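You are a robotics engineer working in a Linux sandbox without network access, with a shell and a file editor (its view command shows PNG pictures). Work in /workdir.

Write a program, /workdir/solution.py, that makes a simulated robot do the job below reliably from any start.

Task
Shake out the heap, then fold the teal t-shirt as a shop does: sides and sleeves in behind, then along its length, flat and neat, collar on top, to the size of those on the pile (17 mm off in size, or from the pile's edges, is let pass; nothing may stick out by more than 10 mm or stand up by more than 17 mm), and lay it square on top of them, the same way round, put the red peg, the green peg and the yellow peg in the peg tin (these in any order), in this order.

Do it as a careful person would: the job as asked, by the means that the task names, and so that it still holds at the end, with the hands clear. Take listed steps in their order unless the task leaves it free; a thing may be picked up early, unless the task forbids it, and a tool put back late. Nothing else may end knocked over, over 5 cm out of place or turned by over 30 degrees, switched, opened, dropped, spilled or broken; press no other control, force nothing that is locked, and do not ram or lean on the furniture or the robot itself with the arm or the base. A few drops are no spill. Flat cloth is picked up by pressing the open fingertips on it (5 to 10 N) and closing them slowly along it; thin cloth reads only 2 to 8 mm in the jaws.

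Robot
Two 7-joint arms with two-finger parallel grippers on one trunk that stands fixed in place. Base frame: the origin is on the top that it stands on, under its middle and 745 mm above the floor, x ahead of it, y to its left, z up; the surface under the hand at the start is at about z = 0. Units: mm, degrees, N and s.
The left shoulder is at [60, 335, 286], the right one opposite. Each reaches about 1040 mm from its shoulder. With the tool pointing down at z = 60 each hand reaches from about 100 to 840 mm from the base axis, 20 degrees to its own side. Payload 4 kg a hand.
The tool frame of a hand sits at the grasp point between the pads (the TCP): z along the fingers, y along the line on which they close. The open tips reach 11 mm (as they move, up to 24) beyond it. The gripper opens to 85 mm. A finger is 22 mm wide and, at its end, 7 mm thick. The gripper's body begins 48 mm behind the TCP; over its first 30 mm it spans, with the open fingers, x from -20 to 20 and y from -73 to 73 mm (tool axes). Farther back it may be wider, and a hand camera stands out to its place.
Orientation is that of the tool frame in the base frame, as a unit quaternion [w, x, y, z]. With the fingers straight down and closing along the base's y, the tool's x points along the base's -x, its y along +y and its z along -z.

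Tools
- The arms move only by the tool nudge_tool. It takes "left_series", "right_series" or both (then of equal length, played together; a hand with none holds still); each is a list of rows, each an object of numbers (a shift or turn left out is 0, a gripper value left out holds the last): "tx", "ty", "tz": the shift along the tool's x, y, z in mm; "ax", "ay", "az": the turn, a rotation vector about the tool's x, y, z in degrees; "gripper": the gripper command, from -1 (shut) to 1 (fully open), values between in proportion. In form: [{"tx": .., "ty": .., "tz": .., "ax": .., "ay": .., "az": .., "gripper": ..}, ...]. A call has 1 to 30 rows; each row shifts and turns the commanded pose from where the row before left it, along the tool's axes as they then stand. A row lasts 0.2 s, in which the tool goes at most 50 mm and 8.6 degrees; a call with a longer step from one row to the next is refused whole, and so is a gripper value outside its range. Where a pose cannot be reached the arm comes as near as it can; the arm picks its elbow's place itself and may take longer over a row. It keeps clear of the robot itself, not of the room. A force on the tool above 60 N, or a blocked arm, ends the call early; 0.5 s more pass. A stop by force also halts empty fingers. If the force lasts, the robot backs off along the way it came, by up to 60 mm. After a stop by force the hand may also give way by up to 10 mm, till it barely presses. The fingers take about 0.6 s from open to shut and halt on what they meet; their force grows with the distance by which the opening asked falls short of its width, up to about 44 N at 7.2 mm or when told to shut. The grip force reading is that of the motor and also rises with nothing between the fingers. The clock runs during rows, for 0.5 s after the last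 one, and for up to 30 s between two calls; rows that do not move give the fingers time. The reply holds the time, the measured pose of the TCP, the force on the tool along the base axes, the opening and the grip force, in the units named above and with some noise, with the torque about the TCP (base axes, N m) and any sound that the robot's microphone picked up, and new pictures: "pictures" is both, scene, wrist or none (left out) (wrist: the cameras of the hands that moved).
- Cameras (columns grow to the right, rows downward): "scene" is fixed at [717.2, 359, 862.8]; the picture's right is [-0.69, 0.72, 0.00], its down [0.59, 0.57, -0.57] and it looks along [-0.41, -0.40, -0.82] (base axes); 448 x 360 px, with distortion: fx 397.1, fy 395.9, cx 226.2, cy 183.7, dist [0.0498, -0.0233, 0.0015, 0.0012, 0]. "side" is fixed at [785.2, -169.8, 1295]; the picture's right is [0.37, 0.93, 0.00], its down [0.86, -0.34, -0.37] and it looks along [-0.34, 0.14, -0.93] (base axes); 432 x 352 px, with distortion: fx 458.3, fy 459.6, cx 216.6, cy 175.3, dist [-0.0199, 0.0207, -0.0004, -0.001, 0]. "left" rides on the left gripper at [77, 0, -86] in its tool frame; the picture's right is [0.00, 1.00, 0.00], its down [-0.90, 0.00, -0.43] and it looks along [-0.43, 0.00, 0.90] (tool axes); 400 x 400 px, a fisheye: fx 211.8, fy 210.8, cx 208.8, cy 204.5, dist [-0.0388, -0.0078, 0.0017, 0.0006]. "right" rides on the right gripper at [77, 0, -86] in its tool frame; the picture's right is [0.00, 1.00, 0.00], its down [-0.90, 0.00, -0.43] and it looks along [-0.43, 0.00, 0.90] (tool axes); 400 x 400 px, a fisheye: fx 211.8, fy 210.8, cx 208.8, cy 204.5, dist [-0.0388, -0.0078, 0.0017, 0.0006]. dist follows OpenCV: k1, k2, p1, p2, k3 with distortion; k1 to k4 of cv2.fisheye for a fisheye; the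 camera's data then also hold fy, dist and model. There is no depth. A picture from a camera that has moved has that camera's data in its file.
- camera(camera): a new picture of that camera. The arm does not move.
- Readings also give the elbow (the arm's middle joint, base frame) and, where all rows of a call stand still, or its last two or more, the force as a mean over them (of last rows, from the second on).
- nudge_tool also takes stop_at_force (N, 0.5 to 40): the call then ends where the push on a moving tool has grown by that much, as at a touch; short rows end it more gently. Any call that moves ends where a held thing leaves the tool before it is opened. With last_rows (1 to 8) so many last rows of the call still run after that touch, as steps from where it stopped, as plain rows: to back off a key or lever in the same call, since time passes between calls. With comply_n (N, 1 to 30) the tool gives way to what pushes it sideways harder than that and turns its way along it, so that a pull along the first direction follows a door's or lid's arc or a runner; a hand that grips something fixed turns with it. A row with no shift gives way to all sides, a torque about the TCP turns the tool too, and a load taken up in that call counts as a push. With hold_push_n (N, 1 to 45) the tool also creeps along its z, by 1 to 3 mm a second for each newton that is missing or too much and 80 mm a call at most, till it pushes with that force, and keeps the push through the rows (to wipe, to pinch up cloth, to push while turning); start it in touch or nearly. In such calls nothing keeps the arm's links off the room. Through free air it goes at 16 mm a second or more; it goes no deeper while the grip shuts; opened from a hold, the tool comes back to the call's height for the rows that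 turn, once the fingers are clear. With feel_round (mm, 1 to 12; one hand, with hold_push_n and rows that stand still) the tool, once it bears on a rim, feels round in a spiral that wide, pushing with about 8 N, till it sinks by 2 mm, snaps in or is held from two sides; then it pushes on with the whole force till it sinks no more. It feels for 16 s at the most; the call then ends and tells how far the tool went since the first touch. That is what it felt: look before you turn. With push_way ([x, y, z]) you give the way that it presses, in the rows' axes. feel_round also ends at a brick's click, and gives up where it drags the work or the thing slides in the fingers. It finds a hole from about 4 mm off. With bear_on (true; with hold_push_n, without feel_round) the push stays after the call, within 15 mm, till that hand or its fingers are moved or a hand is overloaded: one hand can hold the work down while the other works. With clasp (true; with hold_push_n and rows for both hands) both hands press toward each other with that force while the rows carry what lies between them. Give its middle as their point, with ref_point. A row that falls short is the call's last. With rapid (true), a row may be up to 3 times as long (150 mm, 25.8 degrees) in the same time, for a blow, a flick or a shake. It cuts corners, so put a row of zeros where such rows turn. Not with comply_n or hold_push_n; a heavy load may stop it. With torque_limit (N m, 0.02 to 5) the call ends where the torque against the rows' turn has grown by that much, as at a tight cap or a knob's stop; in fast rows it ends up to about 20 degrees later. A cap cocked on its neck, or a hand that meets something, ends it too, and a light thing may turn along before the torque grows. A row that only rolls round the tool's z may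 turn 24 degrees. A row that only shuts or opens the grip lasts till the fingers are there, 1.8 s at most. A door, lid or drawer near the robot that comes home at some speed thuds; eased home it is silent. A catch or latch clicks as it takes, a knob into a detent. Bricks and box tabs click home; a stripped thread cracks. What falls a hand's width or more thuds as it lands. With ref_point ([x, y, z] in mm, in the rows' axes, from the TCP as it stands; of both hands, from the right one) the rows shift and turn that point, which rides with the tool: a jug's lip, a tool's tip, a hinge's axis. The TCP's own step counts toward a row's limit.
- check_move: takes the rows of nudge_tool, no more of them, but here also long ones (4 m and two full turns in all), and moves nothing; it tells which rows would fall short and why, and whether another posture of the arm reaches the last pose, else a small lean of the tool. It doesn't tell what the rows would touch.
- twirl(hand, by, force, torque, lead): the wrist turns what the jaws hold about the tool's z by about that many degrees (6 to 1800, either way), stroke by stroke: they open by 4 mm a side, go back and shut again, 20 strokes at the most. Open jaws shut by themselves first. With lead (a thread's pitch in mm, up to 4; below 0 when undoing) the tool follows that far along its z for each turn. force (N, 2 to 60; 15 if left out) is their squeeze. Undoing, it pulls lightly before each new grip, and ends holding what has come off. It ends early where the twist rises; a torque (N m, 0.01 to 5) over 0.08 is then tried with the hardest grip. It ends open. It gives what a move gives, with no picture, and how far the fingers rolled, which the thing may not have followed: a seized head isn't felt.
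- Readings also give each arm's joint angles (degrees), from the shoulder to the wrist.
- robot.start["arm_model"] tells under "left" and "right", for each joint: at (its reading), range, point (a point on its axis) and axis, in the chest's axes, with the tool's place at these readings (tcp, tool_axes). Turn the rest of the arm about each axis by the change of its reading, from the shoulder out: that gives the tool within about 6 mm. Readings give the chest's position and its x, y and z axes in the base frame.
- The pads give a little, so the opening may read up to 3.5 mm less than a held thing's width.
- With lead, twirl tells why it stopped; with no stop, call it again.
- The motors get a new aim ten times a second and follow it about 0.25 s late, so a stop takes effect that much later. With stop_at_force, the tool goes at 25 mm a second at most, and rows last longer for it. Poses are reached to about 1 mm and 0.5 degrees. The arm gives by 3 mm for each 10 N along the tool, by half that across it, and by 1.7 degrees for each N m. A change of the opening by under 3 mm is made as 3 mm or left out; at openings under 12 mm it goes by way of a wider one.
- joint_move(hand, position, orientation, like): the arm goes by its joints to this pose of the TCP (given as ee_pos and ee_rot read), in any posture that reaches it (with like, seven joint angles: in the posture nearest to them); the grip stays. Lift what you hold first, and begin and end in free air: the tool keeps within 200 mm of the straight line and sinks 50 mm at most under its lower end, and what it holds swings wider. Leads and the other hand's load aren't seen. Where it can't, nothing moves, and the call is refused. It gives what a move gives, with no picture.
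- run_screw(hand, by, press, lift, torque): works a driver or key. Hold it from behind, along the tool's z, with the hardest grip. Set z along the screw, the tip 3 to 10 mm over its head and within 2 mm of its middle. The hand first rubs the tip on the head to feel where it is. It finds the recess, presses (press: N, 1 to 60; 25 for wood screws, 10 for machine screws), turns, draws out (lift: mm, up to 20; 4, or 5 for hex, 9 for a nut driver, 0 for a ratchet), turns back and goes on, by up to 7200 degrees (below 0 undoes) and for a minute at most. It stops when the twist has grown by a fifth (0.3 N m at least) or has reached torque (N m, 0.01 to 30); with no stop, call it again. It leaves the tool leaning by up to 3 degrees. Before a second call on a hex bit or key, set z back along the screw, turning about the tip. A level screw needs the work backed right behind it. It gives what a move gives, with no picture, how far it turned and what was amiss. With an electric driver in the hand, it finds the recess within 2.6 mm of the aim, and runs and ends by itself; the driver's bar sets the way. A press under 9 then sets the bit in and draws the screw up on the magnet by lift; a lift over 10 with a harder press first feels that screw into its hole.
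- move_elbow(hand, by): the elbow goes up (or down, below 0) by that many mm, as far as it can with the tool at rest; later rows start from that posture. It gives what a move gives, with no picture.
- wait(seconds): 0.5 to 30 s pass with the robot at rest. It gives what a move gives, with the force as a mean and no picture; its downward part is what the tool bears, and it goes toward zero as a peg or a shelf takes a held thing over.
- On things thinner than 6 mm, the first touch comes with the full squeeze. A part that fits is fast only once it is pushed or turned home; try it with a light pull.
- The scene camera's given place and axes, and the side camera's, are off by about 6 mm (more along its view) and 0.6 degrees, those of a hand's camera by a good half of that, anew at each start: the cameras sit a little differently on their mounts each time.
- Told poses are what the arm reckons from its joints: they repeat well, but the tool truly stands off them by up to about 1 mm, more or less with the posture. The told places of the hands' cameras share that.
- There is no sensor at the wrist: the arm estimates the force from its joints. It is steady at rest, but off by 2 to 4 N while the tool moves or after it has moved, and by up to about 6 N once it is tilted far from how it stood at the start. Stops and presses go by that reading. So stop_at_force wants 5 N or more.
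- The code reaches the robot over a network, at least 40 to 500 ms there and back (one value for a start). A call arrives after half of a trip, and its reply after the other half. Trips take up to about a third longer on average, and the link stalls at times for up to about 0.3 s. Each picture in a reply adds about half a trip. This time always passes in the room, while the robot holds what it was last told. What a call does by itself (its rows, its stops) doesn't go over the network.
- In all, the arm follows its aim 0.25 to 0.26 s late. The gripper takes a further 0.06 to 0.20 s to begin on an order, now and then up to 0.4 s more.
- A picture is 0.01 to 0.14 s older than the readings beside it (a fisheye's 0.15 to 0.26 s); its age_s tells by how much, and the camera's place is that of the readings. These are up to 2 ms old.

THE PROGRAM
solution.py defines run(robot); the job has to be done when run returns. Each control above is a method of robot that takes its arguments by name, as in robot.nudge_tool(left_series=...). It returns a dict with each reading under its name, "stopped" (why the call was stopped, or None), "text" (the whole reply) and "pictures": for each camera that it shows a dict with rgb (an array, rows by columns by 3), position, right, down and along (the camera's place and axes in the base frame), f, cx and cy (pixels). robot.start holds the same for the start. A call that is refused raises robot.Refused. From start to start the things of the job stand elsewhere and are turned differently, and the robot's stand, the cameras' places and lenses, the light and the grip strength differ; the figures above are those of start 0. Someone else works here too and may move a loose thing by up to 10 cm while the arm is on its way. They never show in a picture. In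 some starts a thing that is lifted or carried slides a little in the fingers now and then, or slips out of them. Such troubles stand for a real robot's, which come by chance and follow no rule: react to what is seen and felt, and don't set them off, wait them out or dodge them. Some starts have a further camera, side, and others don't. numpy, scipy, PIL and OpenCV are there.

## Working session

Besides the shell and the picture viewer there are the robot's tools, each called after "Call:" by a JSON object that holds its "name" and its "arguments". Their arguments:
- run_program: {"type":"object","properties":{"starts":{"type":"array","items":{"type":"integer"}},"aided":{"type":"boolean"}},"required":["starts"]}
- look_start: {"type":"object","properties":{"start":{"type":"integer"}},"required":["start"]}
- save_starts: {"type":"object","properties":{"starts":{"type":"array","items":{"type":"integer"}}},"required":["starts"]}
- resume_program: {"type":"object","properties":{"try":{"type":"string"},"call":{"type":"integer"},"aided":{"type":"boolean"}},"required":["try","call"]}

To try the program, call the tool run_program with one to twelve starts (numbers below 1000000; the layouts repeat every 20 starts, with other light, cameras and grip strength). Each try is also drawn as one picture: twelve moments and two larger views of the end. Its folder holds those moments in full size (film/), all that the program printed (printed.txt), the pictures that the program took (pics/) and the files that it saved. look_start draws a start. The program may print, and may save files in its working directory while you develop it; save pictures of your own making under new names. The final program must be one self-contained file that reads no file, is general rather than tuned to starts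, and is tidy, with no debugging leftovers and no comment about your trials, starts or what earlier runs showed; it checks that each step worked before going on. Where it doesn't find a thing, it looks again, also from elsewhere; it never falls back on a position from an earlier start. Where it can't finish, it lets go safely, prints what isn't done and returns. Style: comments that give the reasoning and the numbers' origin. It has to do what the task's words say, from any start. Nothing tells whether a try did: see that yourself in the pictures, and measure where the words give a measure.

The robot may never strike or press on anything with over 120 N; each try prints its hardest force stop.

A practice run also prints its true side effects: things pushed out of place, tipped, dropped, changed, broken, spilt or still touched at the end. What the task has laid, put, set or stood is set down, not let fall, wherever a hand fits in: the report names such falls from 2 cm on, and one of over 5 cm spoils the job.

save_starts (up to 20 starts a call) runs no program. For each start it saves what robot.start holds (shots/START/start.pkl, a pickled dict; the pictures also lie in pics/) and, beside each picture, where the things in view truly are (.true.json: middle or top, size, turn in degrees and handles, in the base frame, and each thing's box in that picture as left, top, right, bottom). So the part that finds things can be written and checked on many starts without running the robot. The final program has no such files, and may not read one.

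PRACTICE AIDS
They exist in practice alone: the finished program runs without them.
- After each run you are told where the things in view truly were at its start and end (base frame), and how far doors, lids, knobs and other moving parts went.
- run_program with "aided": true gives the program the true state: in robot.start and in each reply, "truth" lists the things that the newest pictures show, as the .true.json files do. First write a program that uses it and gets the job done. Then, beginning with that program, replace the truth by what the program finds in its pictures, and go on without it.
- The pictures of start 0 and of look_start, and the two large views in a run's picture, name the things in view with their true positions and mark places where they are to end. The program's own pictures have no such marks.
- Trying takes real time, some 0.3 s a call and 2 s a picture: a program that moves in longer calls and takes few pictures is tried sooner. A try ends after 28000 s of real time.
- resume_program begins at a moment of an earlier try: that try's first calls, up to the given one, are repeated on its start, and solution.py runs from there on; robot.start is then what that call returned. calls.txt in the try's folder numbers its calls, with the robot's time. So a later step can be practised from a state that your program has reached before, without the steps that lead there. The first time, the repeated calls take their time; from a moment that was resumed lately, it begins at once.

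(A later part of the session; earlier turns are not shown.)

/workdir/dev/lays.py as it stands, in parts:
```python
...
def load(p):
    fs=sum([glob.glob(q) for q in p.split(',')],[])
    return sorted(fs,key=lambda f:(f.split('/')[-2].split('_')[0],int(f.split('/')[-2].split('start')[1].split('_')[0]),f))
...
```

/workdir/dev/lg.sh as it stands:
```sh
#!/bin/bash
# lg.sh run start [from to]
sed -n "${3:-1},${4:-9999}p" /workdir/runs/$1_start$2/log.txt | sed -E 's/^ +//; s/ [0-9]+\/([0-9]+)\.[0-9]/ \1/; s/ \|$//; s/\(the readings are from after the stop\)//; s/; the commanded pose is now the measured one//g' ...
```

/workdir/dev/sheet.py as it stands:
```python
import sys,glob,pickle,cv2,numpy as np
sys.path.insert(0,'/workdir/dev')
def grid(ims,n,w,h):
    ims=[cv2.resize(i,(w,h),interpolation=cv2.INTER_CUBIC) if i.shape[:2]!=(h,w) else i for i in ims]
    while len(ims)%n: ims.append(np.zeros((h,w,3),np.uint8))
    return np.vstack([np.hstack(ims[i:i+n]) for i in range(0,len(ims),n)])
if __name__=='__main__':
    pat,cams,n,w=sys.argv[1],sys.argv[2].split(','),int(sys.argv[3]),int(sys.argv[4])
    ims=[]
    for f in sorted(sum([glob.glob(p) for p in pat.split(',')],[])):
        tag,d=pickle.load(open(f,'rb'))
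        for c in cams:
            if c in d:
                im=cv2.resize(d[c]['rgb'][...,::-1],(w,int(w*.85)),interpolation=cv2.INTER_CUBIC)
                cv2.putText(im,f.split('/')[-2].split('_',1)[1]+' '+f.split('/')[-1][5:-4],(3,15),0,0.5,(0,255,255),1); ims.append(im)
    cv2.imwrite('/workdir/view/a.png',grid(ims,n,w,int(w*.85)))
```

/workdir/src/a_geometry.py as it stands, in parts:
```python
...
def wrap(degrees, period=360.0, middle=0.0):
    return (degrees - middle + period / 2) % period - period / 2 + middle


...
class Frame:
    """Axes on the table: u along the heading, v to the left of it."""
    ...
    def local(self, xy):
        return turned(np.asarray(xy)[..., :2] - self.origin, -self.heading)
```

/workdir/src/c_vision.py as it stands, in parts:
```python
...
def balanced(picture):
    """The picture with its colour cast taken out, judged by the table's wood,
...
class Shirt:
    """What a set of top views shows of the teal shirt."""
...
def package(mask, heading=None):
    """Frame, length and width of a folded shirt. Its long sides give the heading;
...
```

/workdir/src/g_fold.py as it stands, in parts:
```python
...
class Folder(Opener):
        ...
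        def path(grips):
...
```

View /workdir/view/b.png

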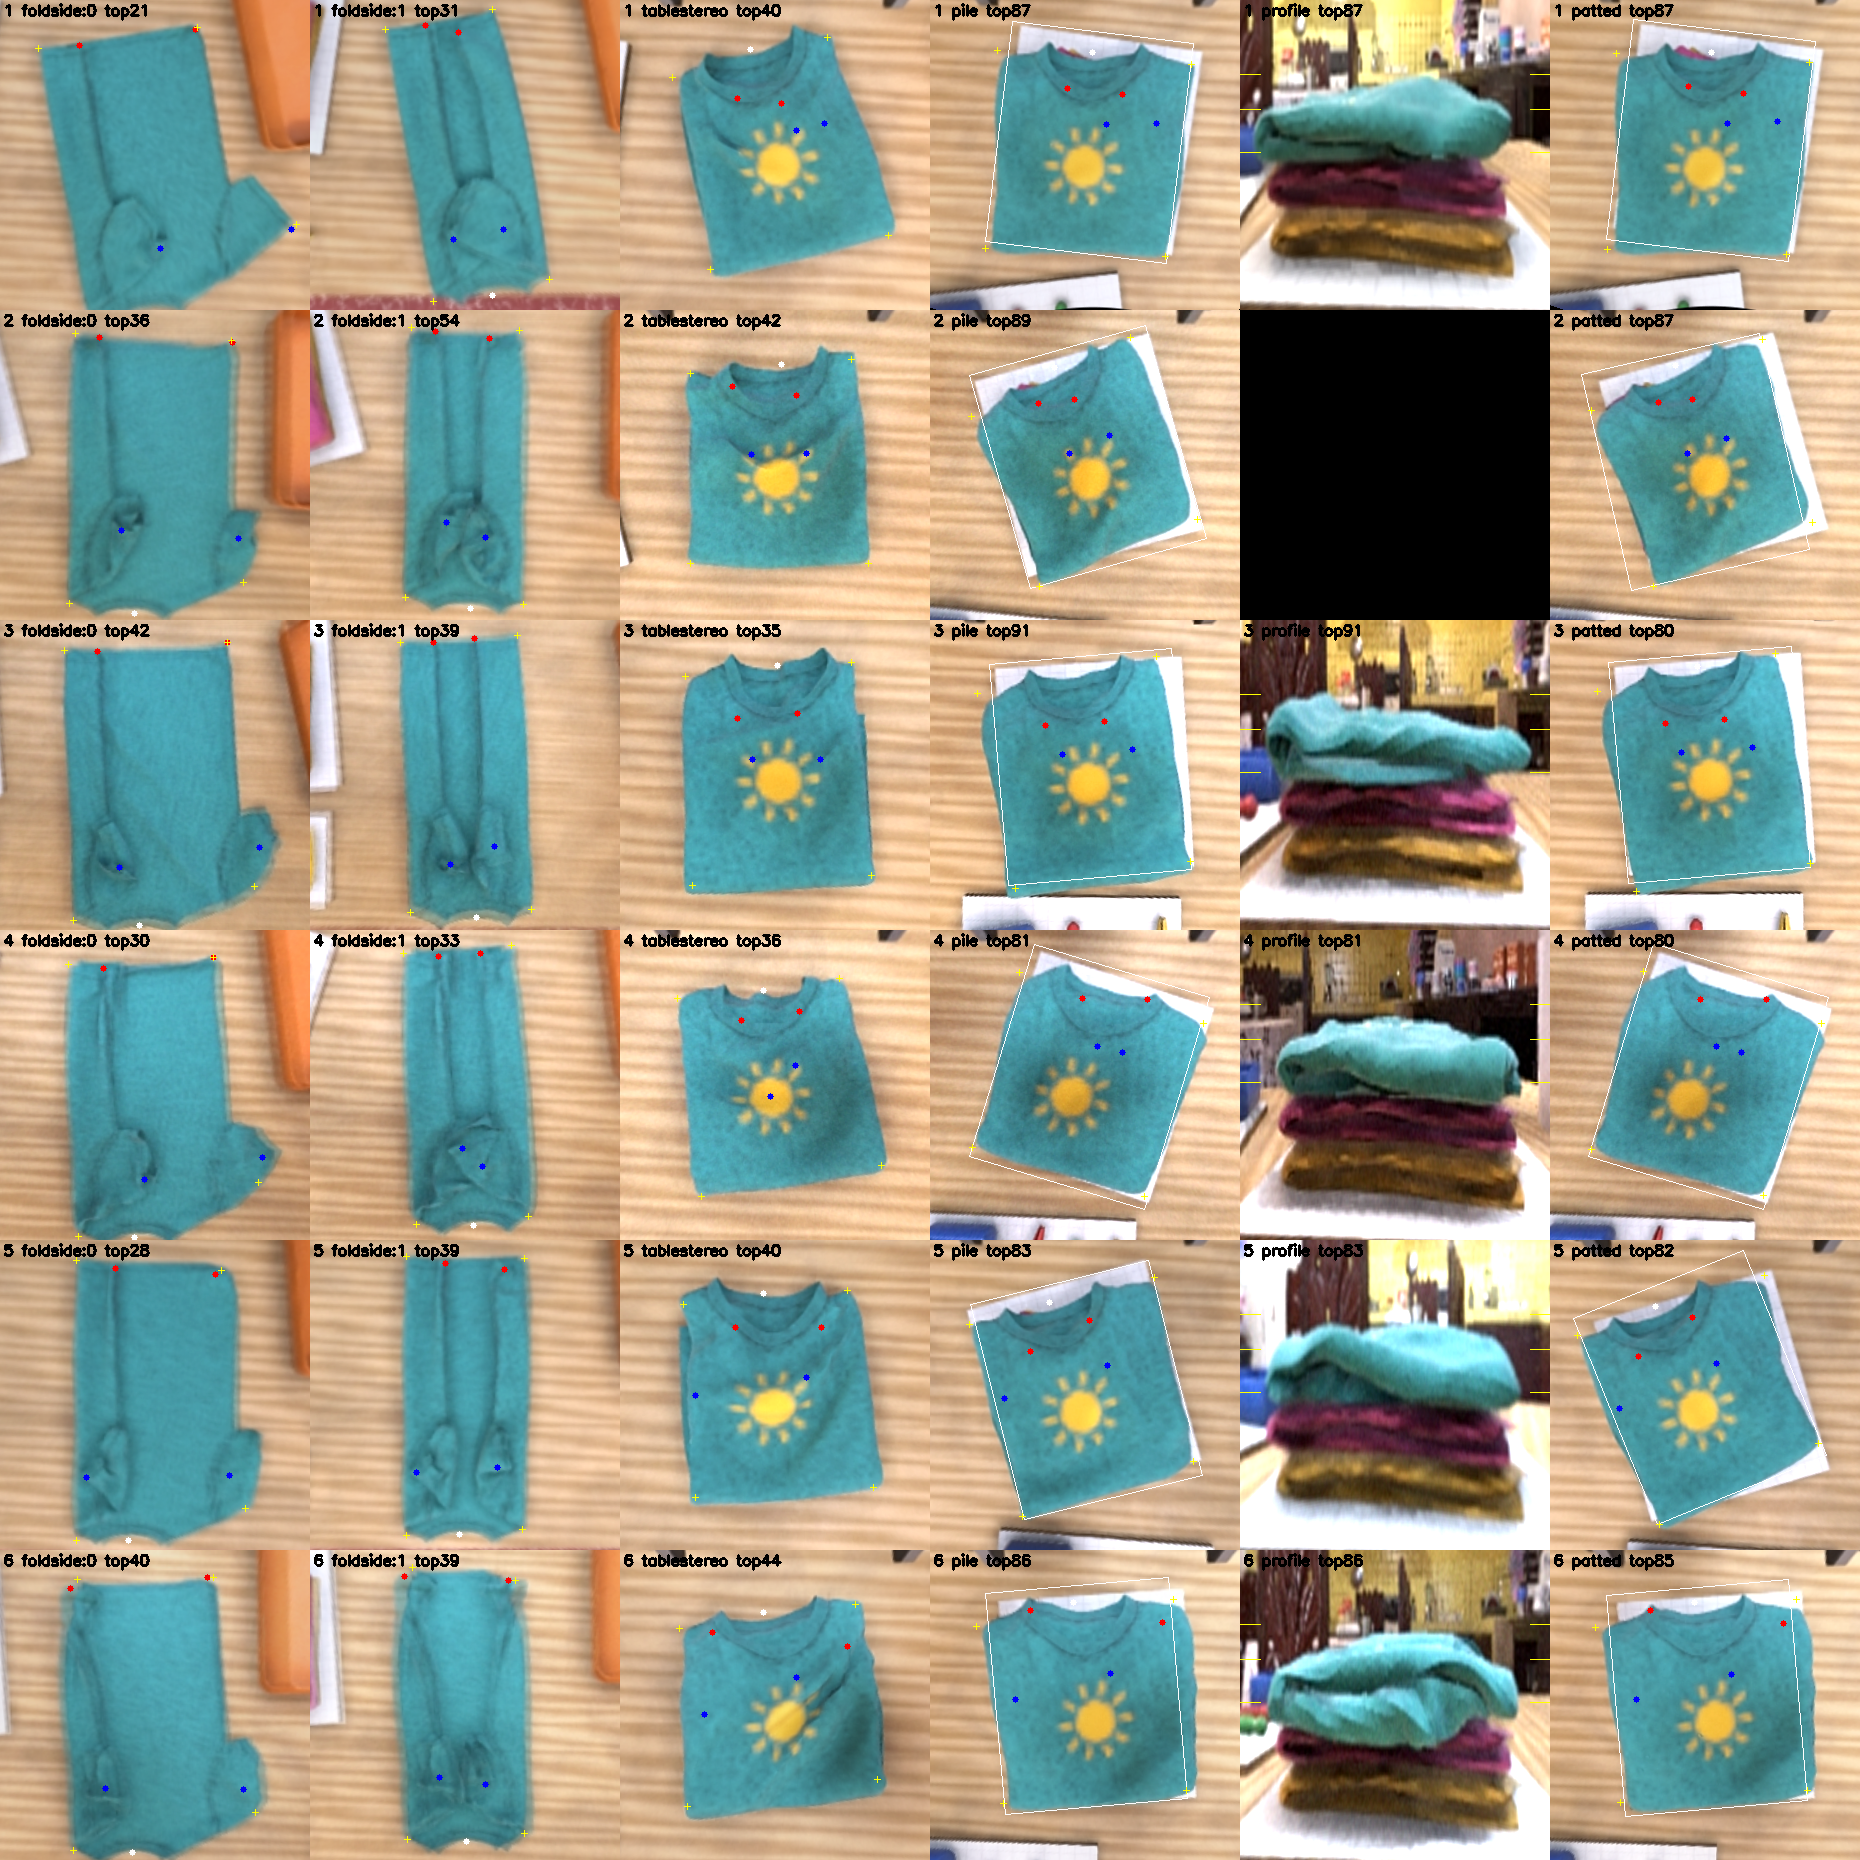

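View /workdir/view/a.png

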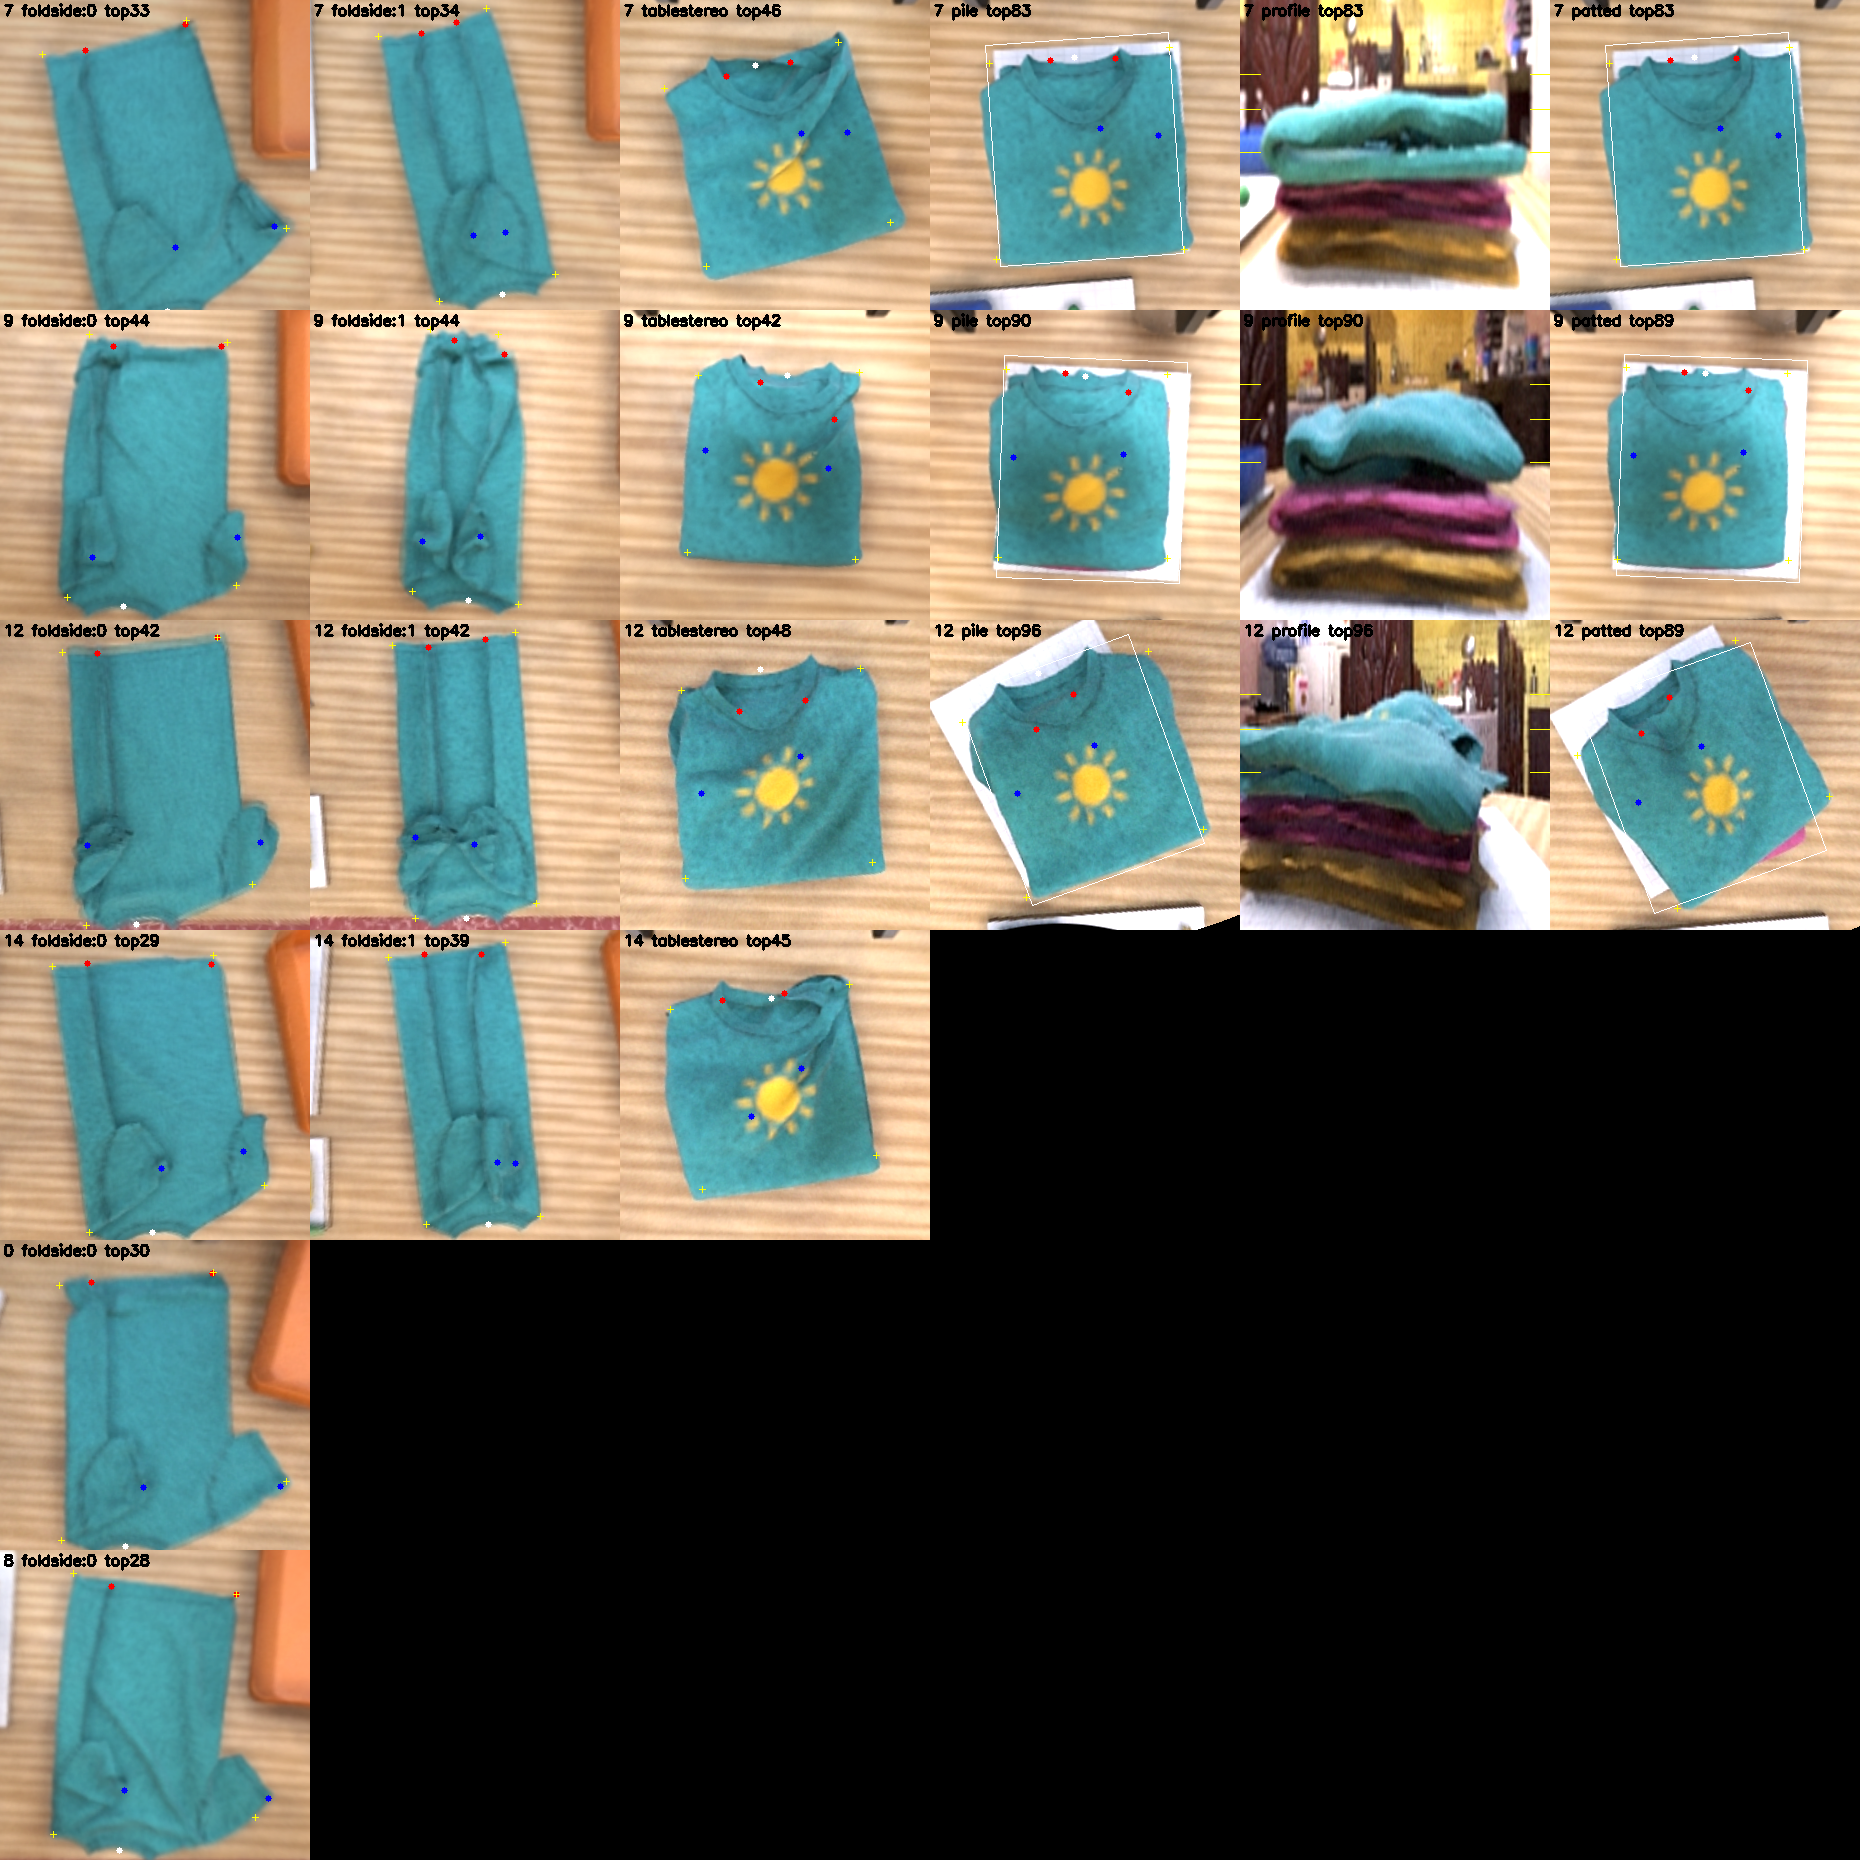

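```bash
cd /workdir; cat > dev/meas.py <<'E'
import sys
sys.path[:0]=['/workdir/dev']
from lays import *
np.set_printoptions(legacy='1.25',precision=0,suppress=True)
run=sys.argv[1]
for s in sys.argv[2].split(','):
  for tag in sys.argv[3].split(','):
    for f in load(f'/workdir/runs/{run}_start{s}/snap*_{tag}.pkl'):
        d=pickle.load(open(f,'rb')); t=d['truth']['teal t-shirt']; k=d['truth']['folded pink t-shirt']
        F=Frame(k['centre'][:2],k['yaw']-90)
        if s==sys.argv[2].split(',')[0]: print(t,k)
        print(s,tag,'size',np.array(t['size']),'mid',F.local(t['centre']),'yaw',round(wrap(t['yaw']-k['yaw'],90)),'corners',F.local(np.array(t['corners'])).round().astype(int).tolist(),'neck',F.local(t['neck']),'hem',F.local(np.array(t['own_corners'][:2]))[:,0],'top',t['top_z'],'seen',F.local(d['F'][0]),round(d['F'][1]-F.heading,1))
E
python3 dev/meas.py 008 1,2,3,4,5,6,7,9,12 pile; for s in 1 2 3 4 5 6 7 9 12 14; do echo "== $s"; grep -E '^(pile|strip|package|length|edges)' runs/008_start$s/log.txt | sed -E 's/([0-9]\.[0-9])[0-9]+/\1/g' | cut -c1-120; done
```

```text
{'name': 'teal t-shirt', 'centre': [368.0, -303.0, 63.0], 'corners': [[460.0, -406.0, 71.0], [469.0, -221.0, 53.0], [271.0, -194.0, 69.0], [256.0, -394.0, 58.0]], 'top_z': 87.0, 'own_corners': [[295.0, -322.0, 60.0], [302.0, -265.0, 68.0], [331.0, -230.0, 60.0], [332.0, -282.0, 72.0]], 'lies_open': 0.3, 'neck': [258.0, -296.0, 52.0]} {'name': 'folded pink t-shirt', 'centre': [351.0, -299.0, 40.0], 'size': [189.0, 229.0, 21.0], 'yaw': 83.0, 'tilt': 0, 'foot_top_z': [30.0, 51.0]}
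== 1
pile [ 351.7 -295.7] -5.9 212.6 170.4
edges [154. 156. 156. 156. 210. 235. 167.] [97. 97. 95. 95. 91. 94. 93.]
edges [78. 85. 89. 91. 93. 91. 91.] [95. 97. 95. 95. 91. 96. 93.]
strip [496.6  33. ] 10.6 433.2 185.0
length -27.0 {'left': 195.3, 'right': 194.6} {'left': 392.6, 'right': 391.3} 0
pile [ 351.5 -297.3] -5.9 213.2 170.9
package [341.6   7.9] 15.3 231.9 183.5
== 2
pile [ 341.5 -290. ] 17.3 210.2 169.3
edges [159. 155. 155. 155. 193. 191. 157.] [89. 91. 91. 89. 91. 93. 95.]
edges [87. 89. 87. 87. 87. 89. 87.] [85. 89. 89. 89. 91. 93. 93.]
strip [459.9  17.1] -0.6 429.0 177.6
length -26.7 {'left': 194.9, 'right': 184.3} {'left': 391.9, 'right': 370.7} 0.9
pile [ 341.7 -289.7] 17.4 210.6 169.4
package [321.9  19.5] 2.2 221.2 179.0
== 3
pile [ 381.9 -353.7] 5.8 216.1 173.6
edges [158. 159. 158. 162. 208. 203. 167.] [ 98. 101. 100.  98.  97. 100.  99.]
edges [86. 89. 90. 90. 87. 89. 89.] [ 99. 101. 100.  98.  97.  98.  97.]
strip [481.6 -27.9] 2.8 429.5 188.3
length -32.3 {'left': 200.4, 'right': 193.4} {'left': 402.9, 'right': 388.9} 0
pile [ 381.5 -354. ] 5.6 215.2 173.4
package [323. -36.] 3.4 238.0 187.1
== 4
pile [ 333.2 -308.2] -16.1 211.7 170.0
edges [153. 153. 157. 157. 200. 216. 163.] [76. 80. 85. 85. 85. 87. 88.]
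edges [90. 97. 98. 99. 99. 98. 97.] [76. 80. 83. 83. 83. 85. 86.]
strip [464.6  61.3] 3.3 439.4 180.7
length -23.0 {'left': 189.5, 'right': 188.4} {'left': 381.1, 'right': 378.9} 0
pile [ 333.8 -307.5] -16.1 211.5 169.9
package [325.1  59.1] 9.5 219.7 186.9
== 5
pile [ 360.5 -420.6] 17.8 214.6 172.4
edges [156. 161. 159. 157. 197. 193. 178.] [86. 89. 91. 89. 89. 89. 89.]
edges [ 98. 101. 103. 103.  99.  97.  97.] [88. 91. 91. 91. 91. 91. 91.]
strip [482.9   2.3] -0.5 437.0 190.9
length -27.1 {'left': 197.5, 'right': 200.8} {'left': 397.0, 'right': 403.6} 0
pile [ 361.  -419.6] 17.8 214.5 172.4
package [337.6  11.3] 5.3 231.4 190.6
== 6
pile [ 365.4 -273.4] 5.7 215.5 172.4
edges [153. 151. 152. 152. 194. 197. 173.] [69. 84. 90. 91. 87. 90. 91.]
edges [ 97. 102. 104. 100.  95.  93.  89.] [69. 84. 89. 91. 87. 90. 91.]
strip [460.8  35.7] 2.4 429.1 186.6
length -31.9 {'left': 198.1, 'right': 200.2} {'left': 398.3, 'right': 402.5} 12.1
pile [ 366.1 -273.6] 6.2 214.4 172.5
package [325.6  36.1] 5.2 213.8 189.1
== 7
pile [347.4 -99.8] 4.5 216.7 173.6
edges [149. 153. 154. 156. 176. 211. 167.] [88. 92. 94. 94. 94. 96. 95.]
edges [94. 97. 97. 96. 95. 93. 90.] [86. 91. 94. 96. 94. 96. 95.]
strip [456.  258.1] 12.4 442.9 189.2
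length -26.2 {'left': 196.5, 'right': 195.5} {'left': 395.1, 'right': 393.0} 17.0
pile [ 348.2 -100.3] 4.7 215.2 173.4
package [332.4 230.7] 15.4 219.4 191.9
== 9
pile [ 304.5 -433.4] -1.6 213.7 171.8
edges [161. 160. 160. 159. 183. 187. 161.] [ 71.  80.  90.  95.  97. 101.  99.]
edges [65. 78. 84. 83. 79. 75. 74.] [ 75.  82.  92.  97.  97.  99. 101.]
strip [422.1 -37.5] -2.0 433.8 172.0
length -27.8 {'left': 199.2, 'right': 182.1} {'left': 400.5, 'right': 366.3} 42.2
pile [ 302.7 -435. ] -1.3 213.7 171.8
package [321.2 -30. ] -0.3 211.6 173.9
== 12
pile [ 338.9 -473.3] 30.5 216.0 173.3
edges [161. 161. 161. 162. 198. 208. 176.] [ 81.  86.  88.  89.  91. 103.  96.]
edges [106. 105. 103. 101. 100. 100.  99.] [ 84.  90.  94.  96.  95. 109. 103.]
strip [505.8 -70.8] 3.0 441.4 198.2
length -26.3 {'left': 190.6, 'right': 199.4} {'left': 383.3, 'right': 400.8} 0
pile [ 339.7 -471.9] 30.4 215.2 173.9
package [361.  -77.3] 3.2 228.1 198.8
== 14
pile [ 366.4 -385.2] -1.6 217.4 174.2
edges [160. 158. 158. 160. 192. 190. 166.] [ 99. 101. 101.  99.  98. 100.  99.]
edges [83. 87. 89. 87. 83. 83. 83.] [98. 99. 99. 99. 98. 98. 99.]
strip [462.7 -30. ] 7.1 440.5 184.8
length -28.1 {'left': 202.2, 'right': 195.8} {'left': 406.5, 'right': 393.7} 14.8
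pile [ 368.4 -381.5] -1.1 217.4 174.5
package [335.5 -45.1] 9.1 215.5 190.8Traceback (most recent call last):
  File "/workdir/dev/meas.py", line 12, in <module>
    print(s,tag,'size',np.array(t['size']),'mid',F.local(t['centre']),'yaw',round(wrap(t['yaw']-k['yaw'],90)),'corners',F.local(np.array(t['corners'])).round().astype(int).tolist(),'neck',F.local(t['neck']),'hem',F.local(np.array(t['own_corners'][:2]))[:,0],'top',t['top_z'],'seen',F.local(d['F'][0]),round(d['F'][1]-F.heading,1))
                                ~^^^^^^^^
KeyError: 'size'
```

```bash
cd /workdir; for s in 0 8 14; do echo == $s; n=$(grep -n Traceback runs/008_start$s/log.txt | head -1 | cut -d: -f1); W=260 dev/lg.sh 008 $s $((n-11)) $((n+8)) | grep -v '^side\|\^\^\|~~'; done; echo; grep -A14 '^package' runs/008_start12/log.txt | cut -c1-230
```

```text
== 0
edges [160. 158. 160. 162. 233. 213. 136.] [82. 92. 94. 92. 92. 94. 94.]
CHECK right hand would fall short: row 4, 5, 6 (row 4: the arm would meet the robot's body; short by 10.0 mm and 4.0 degrees; another posture of the arm reaches the last pose)
CHECK left hand would fall short: row 4 (row 4: the arm would meet the other arm; short by 19.0 mm and 4.0 degrees; another posture of the arm reaches the last pose)
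right hand would fall short: row 2, 3, 4
CHECK right hand would fall short: row 2, 3, 4 (row 2: joint 4 at its end (1 is at the shoulder); short by 223.0 mm and 22.0 degrees; another posture of the arm reaches the last pose)
CHECK left hand would fall short: row 2 (row 2: the arm would meet the other arm; short by 114.0 mm and 8.0 degrees; another posture of the arm reaches the last pose)
right hand would fall short: row 2, 3, 
Traceback (most recent call last):
File "solution.py", line 1480, in run
try: main(SPY)
File "solution.py", line 1508, in main
J.fold_sides(frame)
File "solution.py", line 1161, in fold_sides
self.again(self.fold_side, frame, -first, lambda u: width(u) / 2 + np.clip(width(u) / 2 - done(u), -12, 12))
== 8
edges [159. 159. 156. 152. 200. 223. 174.] [ 97. 103. 105. 105. 103. 103.  99.]
CHECK every row is in reach
#57 165 pinch n12 L[565,158,36] w39.5 f[-1,1,1] j[15,46,-3] e565 R[273,92,37] w39.9 f[-1,0,1] j[6,37,-62] e597
#58 166 pinch n2 L[565,160,24] w39.9 f[-2,2,3] j[14,44,-2] e560 R[273,92,25] w39.9 f[1,1,5] j[6,36,-61] e590
#59 169 pinch n8 L[564,143,26] w3.1 f[-2,3,4] j[15,45,-4] e559 R[271,74,26] w4.5 f[0,0,5] j[6,34,-60] e597
#60 173 fold_side n14 L[542,-105,38] w2.8 f[-1,1,2] j[28,82,-44] e408 R[267,-11,38] w3.8 f[0,-2,0] j[-39,-10,-35] e584
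#61 176 release n9 L[539,-145,108] w30.1 f[0,1,2] j[28,106,-45] e363 R[264,-51,107] w30.1 f[1,-2,0] j[-52,5,-36] e642
#62 177 look n10 L[535,-136,140] w85.0 f[-1,0,3] j[41,102,-41] e404 R[269,-56,141] w85.0 f[0,-2,0] j[-58,15,-36] e663 STOP stopped in row 2 (left hand): the arm was blocked (arm near the other arm) |left hand out of reach, approached as far as the arm can: row
#63 179 repose n7 L[535,-136,139] w85.0 f[0,1,1] j[41,102,-41] e403 R[272,-59,147] w85.0 f[0,-1,1] j[-59,18,-36] e667 |right hand out of reach, approached as far as the arm can: row 1 (row 1: the arm would meet the other arm; short by 38.0 mm and 3.0 degrees) 
Traceback (most recent call last):
File "solution.py", line 693, in look
arms.move({hand: [shifted(arms.goal[hand], dz=max(0, 130 - arms.goal[hand][2])), (posts[hand], 85)]
for hand in HANDS}, pictures='wrist')
File "solution.py", line 268, in move
raise Trouble('a move %s' % (stopped or 'fell short'))
<run_path>.Trouble: a move stopped in row 2 (left hand): the arm was blocked (arm near the other arm)
== 14
#63 164 look n9 L[390,108,401] w84.7 f[1,2,-1] j[25,92,-29] e698 R[392,-162,400] w85.1 f[-2,0,0] j[-3,92,-27] e702
SNAP 10 foldlength {'corners': [[259,-150,11],[445,-117,20],[410,63,21],[233,35,10]],'top_z': 45,'own_corners': [[250,-96,10],[242,-32,11],[320,-15,15],[369,-67,27]],'lies_open': 0.26,'neck': [247,-46,29]}
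#64 166 repose n0 L[390,107,400] w84.7 f[-1,1,-1] j[25,92,-29] e697 R[392,-162,400] w85.1 f[-2,0,0] j[-3,92,-27] e702
package [335.5 -45.1] 9.171538589710934 215.59000355348107 190.82208291626276
#65 170 pinch n17 L[418,36,39] w44.0 f[0,2,-1] j[30,41,-110] e588 R[440,-99,38] w44.4 f[0,0,-1] j[9,34,-102] e609
#66 171 pinch n2 L[418,38,29] w44.8 f[-1,-1,6] j[29,40,-109] e583 R[440,-99,29] w45.1 f[-1,0,8] j[9,34,-102] e602
#67 173 pinch n8 L[400,36,32] w7.0 f[4,1,6] j[29,38,-111] e590 R[422,-101,32] w8.1 f[2,1,6] j[8,31,-102] e612
#68 178 transfer n21 L[245,-300,314] w5.9 f[0,-1,-1] j[22,93,-143] e569 R[233,-452,317] w6.7 f[-2,0,-3] j[47,81,-72] e684
#69 182 transfer n15 L[451,-308,90] w5.2 f[-2,0,2] j[30,73,-133] e443 R[451,-456,91] w6.7 f[-4,1,-1] j[48,53,-30] e611
#70 186 release n9 L[490,-308,159] w40.3 f[0,1,-1] j[32,93,-143] e392 R[491,-457,161] w39.6 f[-2,1,0] j[52,66,-39] e622
#71 186 park n19 L[490,-308,158] w40.3 f[0,1,-1] j[32,93,-143] e392 R[491,-457,161] w39.6 f[-2,1,0] j[52,66,-39] e622 |left hand out of reach, approached as far as the arm can: row 1 (row 1: joint 4 at its end (1 is at the shoulder); short by 22.0 mm and 0.0 d
Traceback (most recent call last):
File "solution.py", line 1480, in run
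try: main(SPY)
File "solution.py", line 1515, in main
J.park('left')
File "solution.py", line 725, in park
self.arms.move({hand: [shifted(now, dz=max(0, 180 - now[2])), pose([400, SIDE[hand] * 460], 300)]})

package [361.  -77.3] 3.2983046735842265 228.11426348906136 198.81009974353148
   #118 2514/353.2 pinch n16 L[446,-3,38] w56.4 f[-1,0,0] j[29,47,-110] e566 R[459,-142,38] w56.4 f[-2,1,1] j[7,34,-104] e610
   #119 2524/354.5 pinch n2 L[448,-3,27] w56.9 f[-1,1,5] j[28,46,-109] e559 R[459,-142,27] w56.9 f[-2,1,9] j[7,32,-104] e603
   #120 2552/356.9 pinch n8 L[425,-5,32] w8.4 f[4,1,7] j[28,43,-110] e572 R[436,-142,32] w7.6 f[2,2,6] j[7,29,-105] e614
   #121 2623/363.1 transfer n25 L[207,-462,299] w7.6 f[-1,1,2] j[12,80,-158] e452 R[259,-602,317] w7.2 f[-2,1,1] j[62,83,9] e695
   #122 2675/367.7 transfer n15 L[383,-358,75] w7.6 f[0,0,1] j[13,83,-136] e336 R[440,-496,89] w7.2 f[-1,2,0] j[43,54,0] e608
   #123 2699/370.5 release n9 L[417,-338,144] w40.8 f[-1,2,1] j[15,89,-143] e365 R[475,-476,160] w40.4 f[-2,1,2] j[47,67,-10] e625
   #124 2707/376.2 park n20 L[405,460,297] w40.8 f[-1,1,0] j[24,73,26] e700 R[475,-476,160] w40.4 f[-2,1,2] j[47,67,-10] e624
   #125 2712/378.8 view_from_above n9 L[405,460,298] w40.8 f[-1,1,0] j[24,73,26] e700 R[308,-520,220] w85.2 f[-1,1,1] j[42,57,46] e703
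   #126 2715/380.6 view_from_above n4 L[405,460,298] w40.8 f[-1,1,0] j[24,73,26] e700 R[279,-472,220] w85.2 f[-2,2,-1] j[38,56,33] e707
   #127 2718/382.4 view_from_above n4 L[405,460,298] w40.8 f[-1,1,0] j[24,73,26] e700 R[252,-424,220] w85.2 f[-2,-1,1] j[31,57,19] e702
SNAP 19 pile {'corners': [[303,-571,65],[483,-505,63],[413,-322,67],[229,-379,51]],'top_z': 96,'own_corners': [[310,-494,74],[274,-456,63],[327,-434,69],[376,-514,60]],'lies_open': 0.3,'neck': [252,-492,52]}
   #128 2723/384.6 park n5 L[405,460,298] w40.8 f[-1,0,0] j[24,73,26] e700 R[401,-462,299] w85.2 f[-3,0,0] j[38,74,29] e700
   #129 2731/390.7 profile n18 L[211,-247,261] w85.2 f[0,1,2] j[53,47,-175] e639 R[401,-461,299] w85.2 f[-3,1,0] j[38,74,29] e700
CHECK every row is in reach
```

```bash
cd /workdir; cat > dev/meas.py <<'E'
import sys
sys.path[:0]=['/workdir/dev']
from lays import *
np.set_printoptions(legacy='1.25',precision=0,suppress=True)
run=sys.argv[1]
for s in sys.argv[2].split(','):
  for tag in sys.argv[3].split(','):
    for f in load(f'/workdir/runs/{run}_start{s}/snap*_{tag}.pkl'):
        d=pickle.load(open(f,'rb')); t=d['truth']['teal t-shirt']; k=d['truth']['folded pink t-shirt']
        F=Frame(k['centre'][:2],k['yaw']-90); c=F.local(np.array(t['corners']))
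        q=[c[np.argmax(c@np.array(w))] for w in((-1,-1),(-1,1),(1,1),(1,-1))]
        ps=d['pictures']; p=balanced(ps[len(ps)//2]); m=Shirt([p],62); u,v=F.local(m.rim).T; G,l,w=package(m.mask,F.heading)
        print(s,tag,'corners',np.array(q).round().astype(int).tolist(),'neck',F.local(t['neck']),'hem',F.local(np.array(t['own_corners'][:2]))[:,0],'top',t['top_z'],'| seen',F.local(d['F'][0]),round(d['F'][1]-F.heading,1),'| box',np.array([u.min(),u.max(),v.min(),v.max()]),'pk',F.local(G.origin),round(G.heading-F.heading,1),round(l),round(w))
E
python3 dev/meas.py 008 1,2,3,4,5,6,7,9,12 pile; python3 - <<'E'
import json,glob
for s in range(20):
    t={x['name']:x for x in json.load(open(f'/workdir/shots/{s}/pics/000_scene.true.json'))['things']}
    k=t.get('folded pink t-shirt'); y=t.get('folded yellow t-shirt'); print(s,k and (k['centre'],k['yaw']-90,k['size']), y and y['size'], [n for n in t if 'shirt' not in n and 'peg' not in n][:6])
E
```

```text
1 pile corners [[-83, -106], [-92, 94], [108, 92], [121, -93]] neck [-93.  -8.] hem [-53. -53.] top 87.0 | seen [0. 2.] 1.1 | box [-111.  127. -105.  105.] pk [8. 3.] 2.6 235 203
2 pile corners [[-73, -104], [-106, 76], [93, 91], [115, -85]] neck [-98.  -8.] hem [-67. -61.] top 89.0 | seen [ 3. -3.] 1.4 | box [-114.  117. -107.   96.] pk [7. 2.] 4.3 227 192
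3 pile corners [[-85, -109], [-108, 78], [107, 94], [119, -88]] neck [-102.   -4.] hem [-46. -45.] top 91.0 | seen [7. 1.] 0.6 | box [-116.  136. -112.  100.] pk [13. -1.] 3.8 246 201
4 pile corners [[-82, -100], [-87, 97], [101, 90], [105, -94]] neck [-97. -10.] hem [-75. -94.] top 81.0 | seen [3. 1.] 0.9 | box [-111.  110. -103.  108.] pk [-0.  2.] -0.1 222 202
5 pile corners [[-95, -101], [-96, 96], [99, 90], [110, -95]] neck [-97. -15.] hem [-53. -69.] top 83.0 | seen [-1. -4.] 3.8 | box [-111.  118. -105.  100.] pk [ 3. -2.] 0.9 229 201
6 pile corners [[-82, -107], [-92, 98], [106, 94], [103, -95]] neck [-98.  -5.] hem [-94. -69.] top 86.0 | seen [8. 7.] 1.2 | box [-110.  118. -105.  118.] pk [4. 8.] 1.1 232 214
7 pile corners [[-96, -92], [-99, 95], [110, 96], [107, -99]] neck [-95.  -3.] hem [-94. -92.] top 83.0 | seen [6. 3.] 0.8 | box [-108.  119. -107.  109.] pk [5. 4.] 1.6 230 210
9 pile corners [[-101, -92], [-101, 75], [89, 81], [93, -94]] neck [-96. -10.] hem [-98. -81.] top 90.0 | seen [ 6. -6.] 0.6 | box [-110.  108. -110.   87.] pk [ 2. -8.] 3.3 224 191
12 pile corners [[-88, -98], [-92, 108], [101, 98], [104, -97]] neck [-109.   -6.] hem [-55. -76.] top 96.0 | seen [-19. -17.] 10.5 | box [-123.  116. -111.  121.] pk [-1.  8.] 1.2 240 216
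0 ([295.0, -103.0, 40.0], -18.0, [189.0, 229.0, 21.0]) [189.0, 229.0, 21.0] ['linen board']
1 ([351.0, -299.0, 40.0], -7.0, [189.0, 229.0, 21.0]) [189.0, 229.0, 21.0] ['linen board']
2 ([338.0, -288.0, 40.0], 16.0, [189.0, 229.0, 21.0]) [189.0, 229.0, 21.0] ['linen board']
3 ([375.0, -356.0, 40.0], 5.0, [189.0, 229.0, 21.0]) [189.0, 229.0, 21.0] ['linen board']
4 ([331.0, -308.0, 40.0], -17.0, [189.0, 229.0, 21.0]) [189.0, 229.0, 21.0] ['linen board']
5 ([358.0, -421.0, 40.0], 17.0, [189.0, 229.0, 21.0]) [189.0, 229.0, 21.0] ['linen board']
6 ([359.0, -281.0, 40.0], 5.0, [189.0, 229.0, 21.0]) [189.0, 229.0, 21.0] ['linen board']
7 ([342.0, -104.0, 40.0], 4.0, [189.0, 229.0, 21.0]) [189.0, 229.0, 21.0] ['linen board']
8 ([328.0, -352.0, 40.0], -1.0, [189.0, 229.0, 21.0]) [189.0, 229.0, 21.0] ['linen board']
9 ([297.0, -429.0, 40.0], -2.0, [189.0, 229.0, 21.0]) [189.0, 229.0, 21.0] ['linen board']
10 ([349.0, -452.0, 40.0], 22.0, [189.0, 229.0, 21.0]) [189.0, 229.0, 21.0] ['linen board']
11 ([334.0, -352.0, 40.0], 29.0, [189.0, 229.0, 21.0]) [189.0, 229.0, 21.0] ['linen board']
12 ([335.0, -477.0, 40.0], 29.0, [189.0, 229.0, 21.0]) [189.0, 229.0, 21.0] ['linen board']
13 ([356.0, -364.0, 40.0], 10.0, [189.0, 229.0, 21.0]) [189.0, 229.0, 21.0] ['linen board', 'washing tray']
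14 ([360.0, -378.0, 40.0], -3.0, [189.0, 229.0, 21.0]) [189.0, 229.0, 21.0] ['linen board']
15 ([348.0, -373.0, 40.0], -2.0, [189.0, 229.0, 21.0]) [189.0, 229.0, 21.0] ['linen board']
16 ([333.0, -239.0, 40.0], 0.0, [189.0, 229.0, 21.0]) [189.0, 229.0, 21.0] ['linen board']
17 ([373.0, -245.0, 40.0], -1.0, [189.0, 229.0, 21.0]) [189.0, 229.0, 21.0] ['linen board']
18 ([298.0, -416.0, 40.0], 8.0, [189.0, 229.0, 21.0]) [189.0, 229.0, 21.0] ['linen board']
19 ([347.0, -292.0, 40.0], 19.0, [189.0, 229.0, 21.0]) [189.0, 229.0, 21.0] ['linen board']
```

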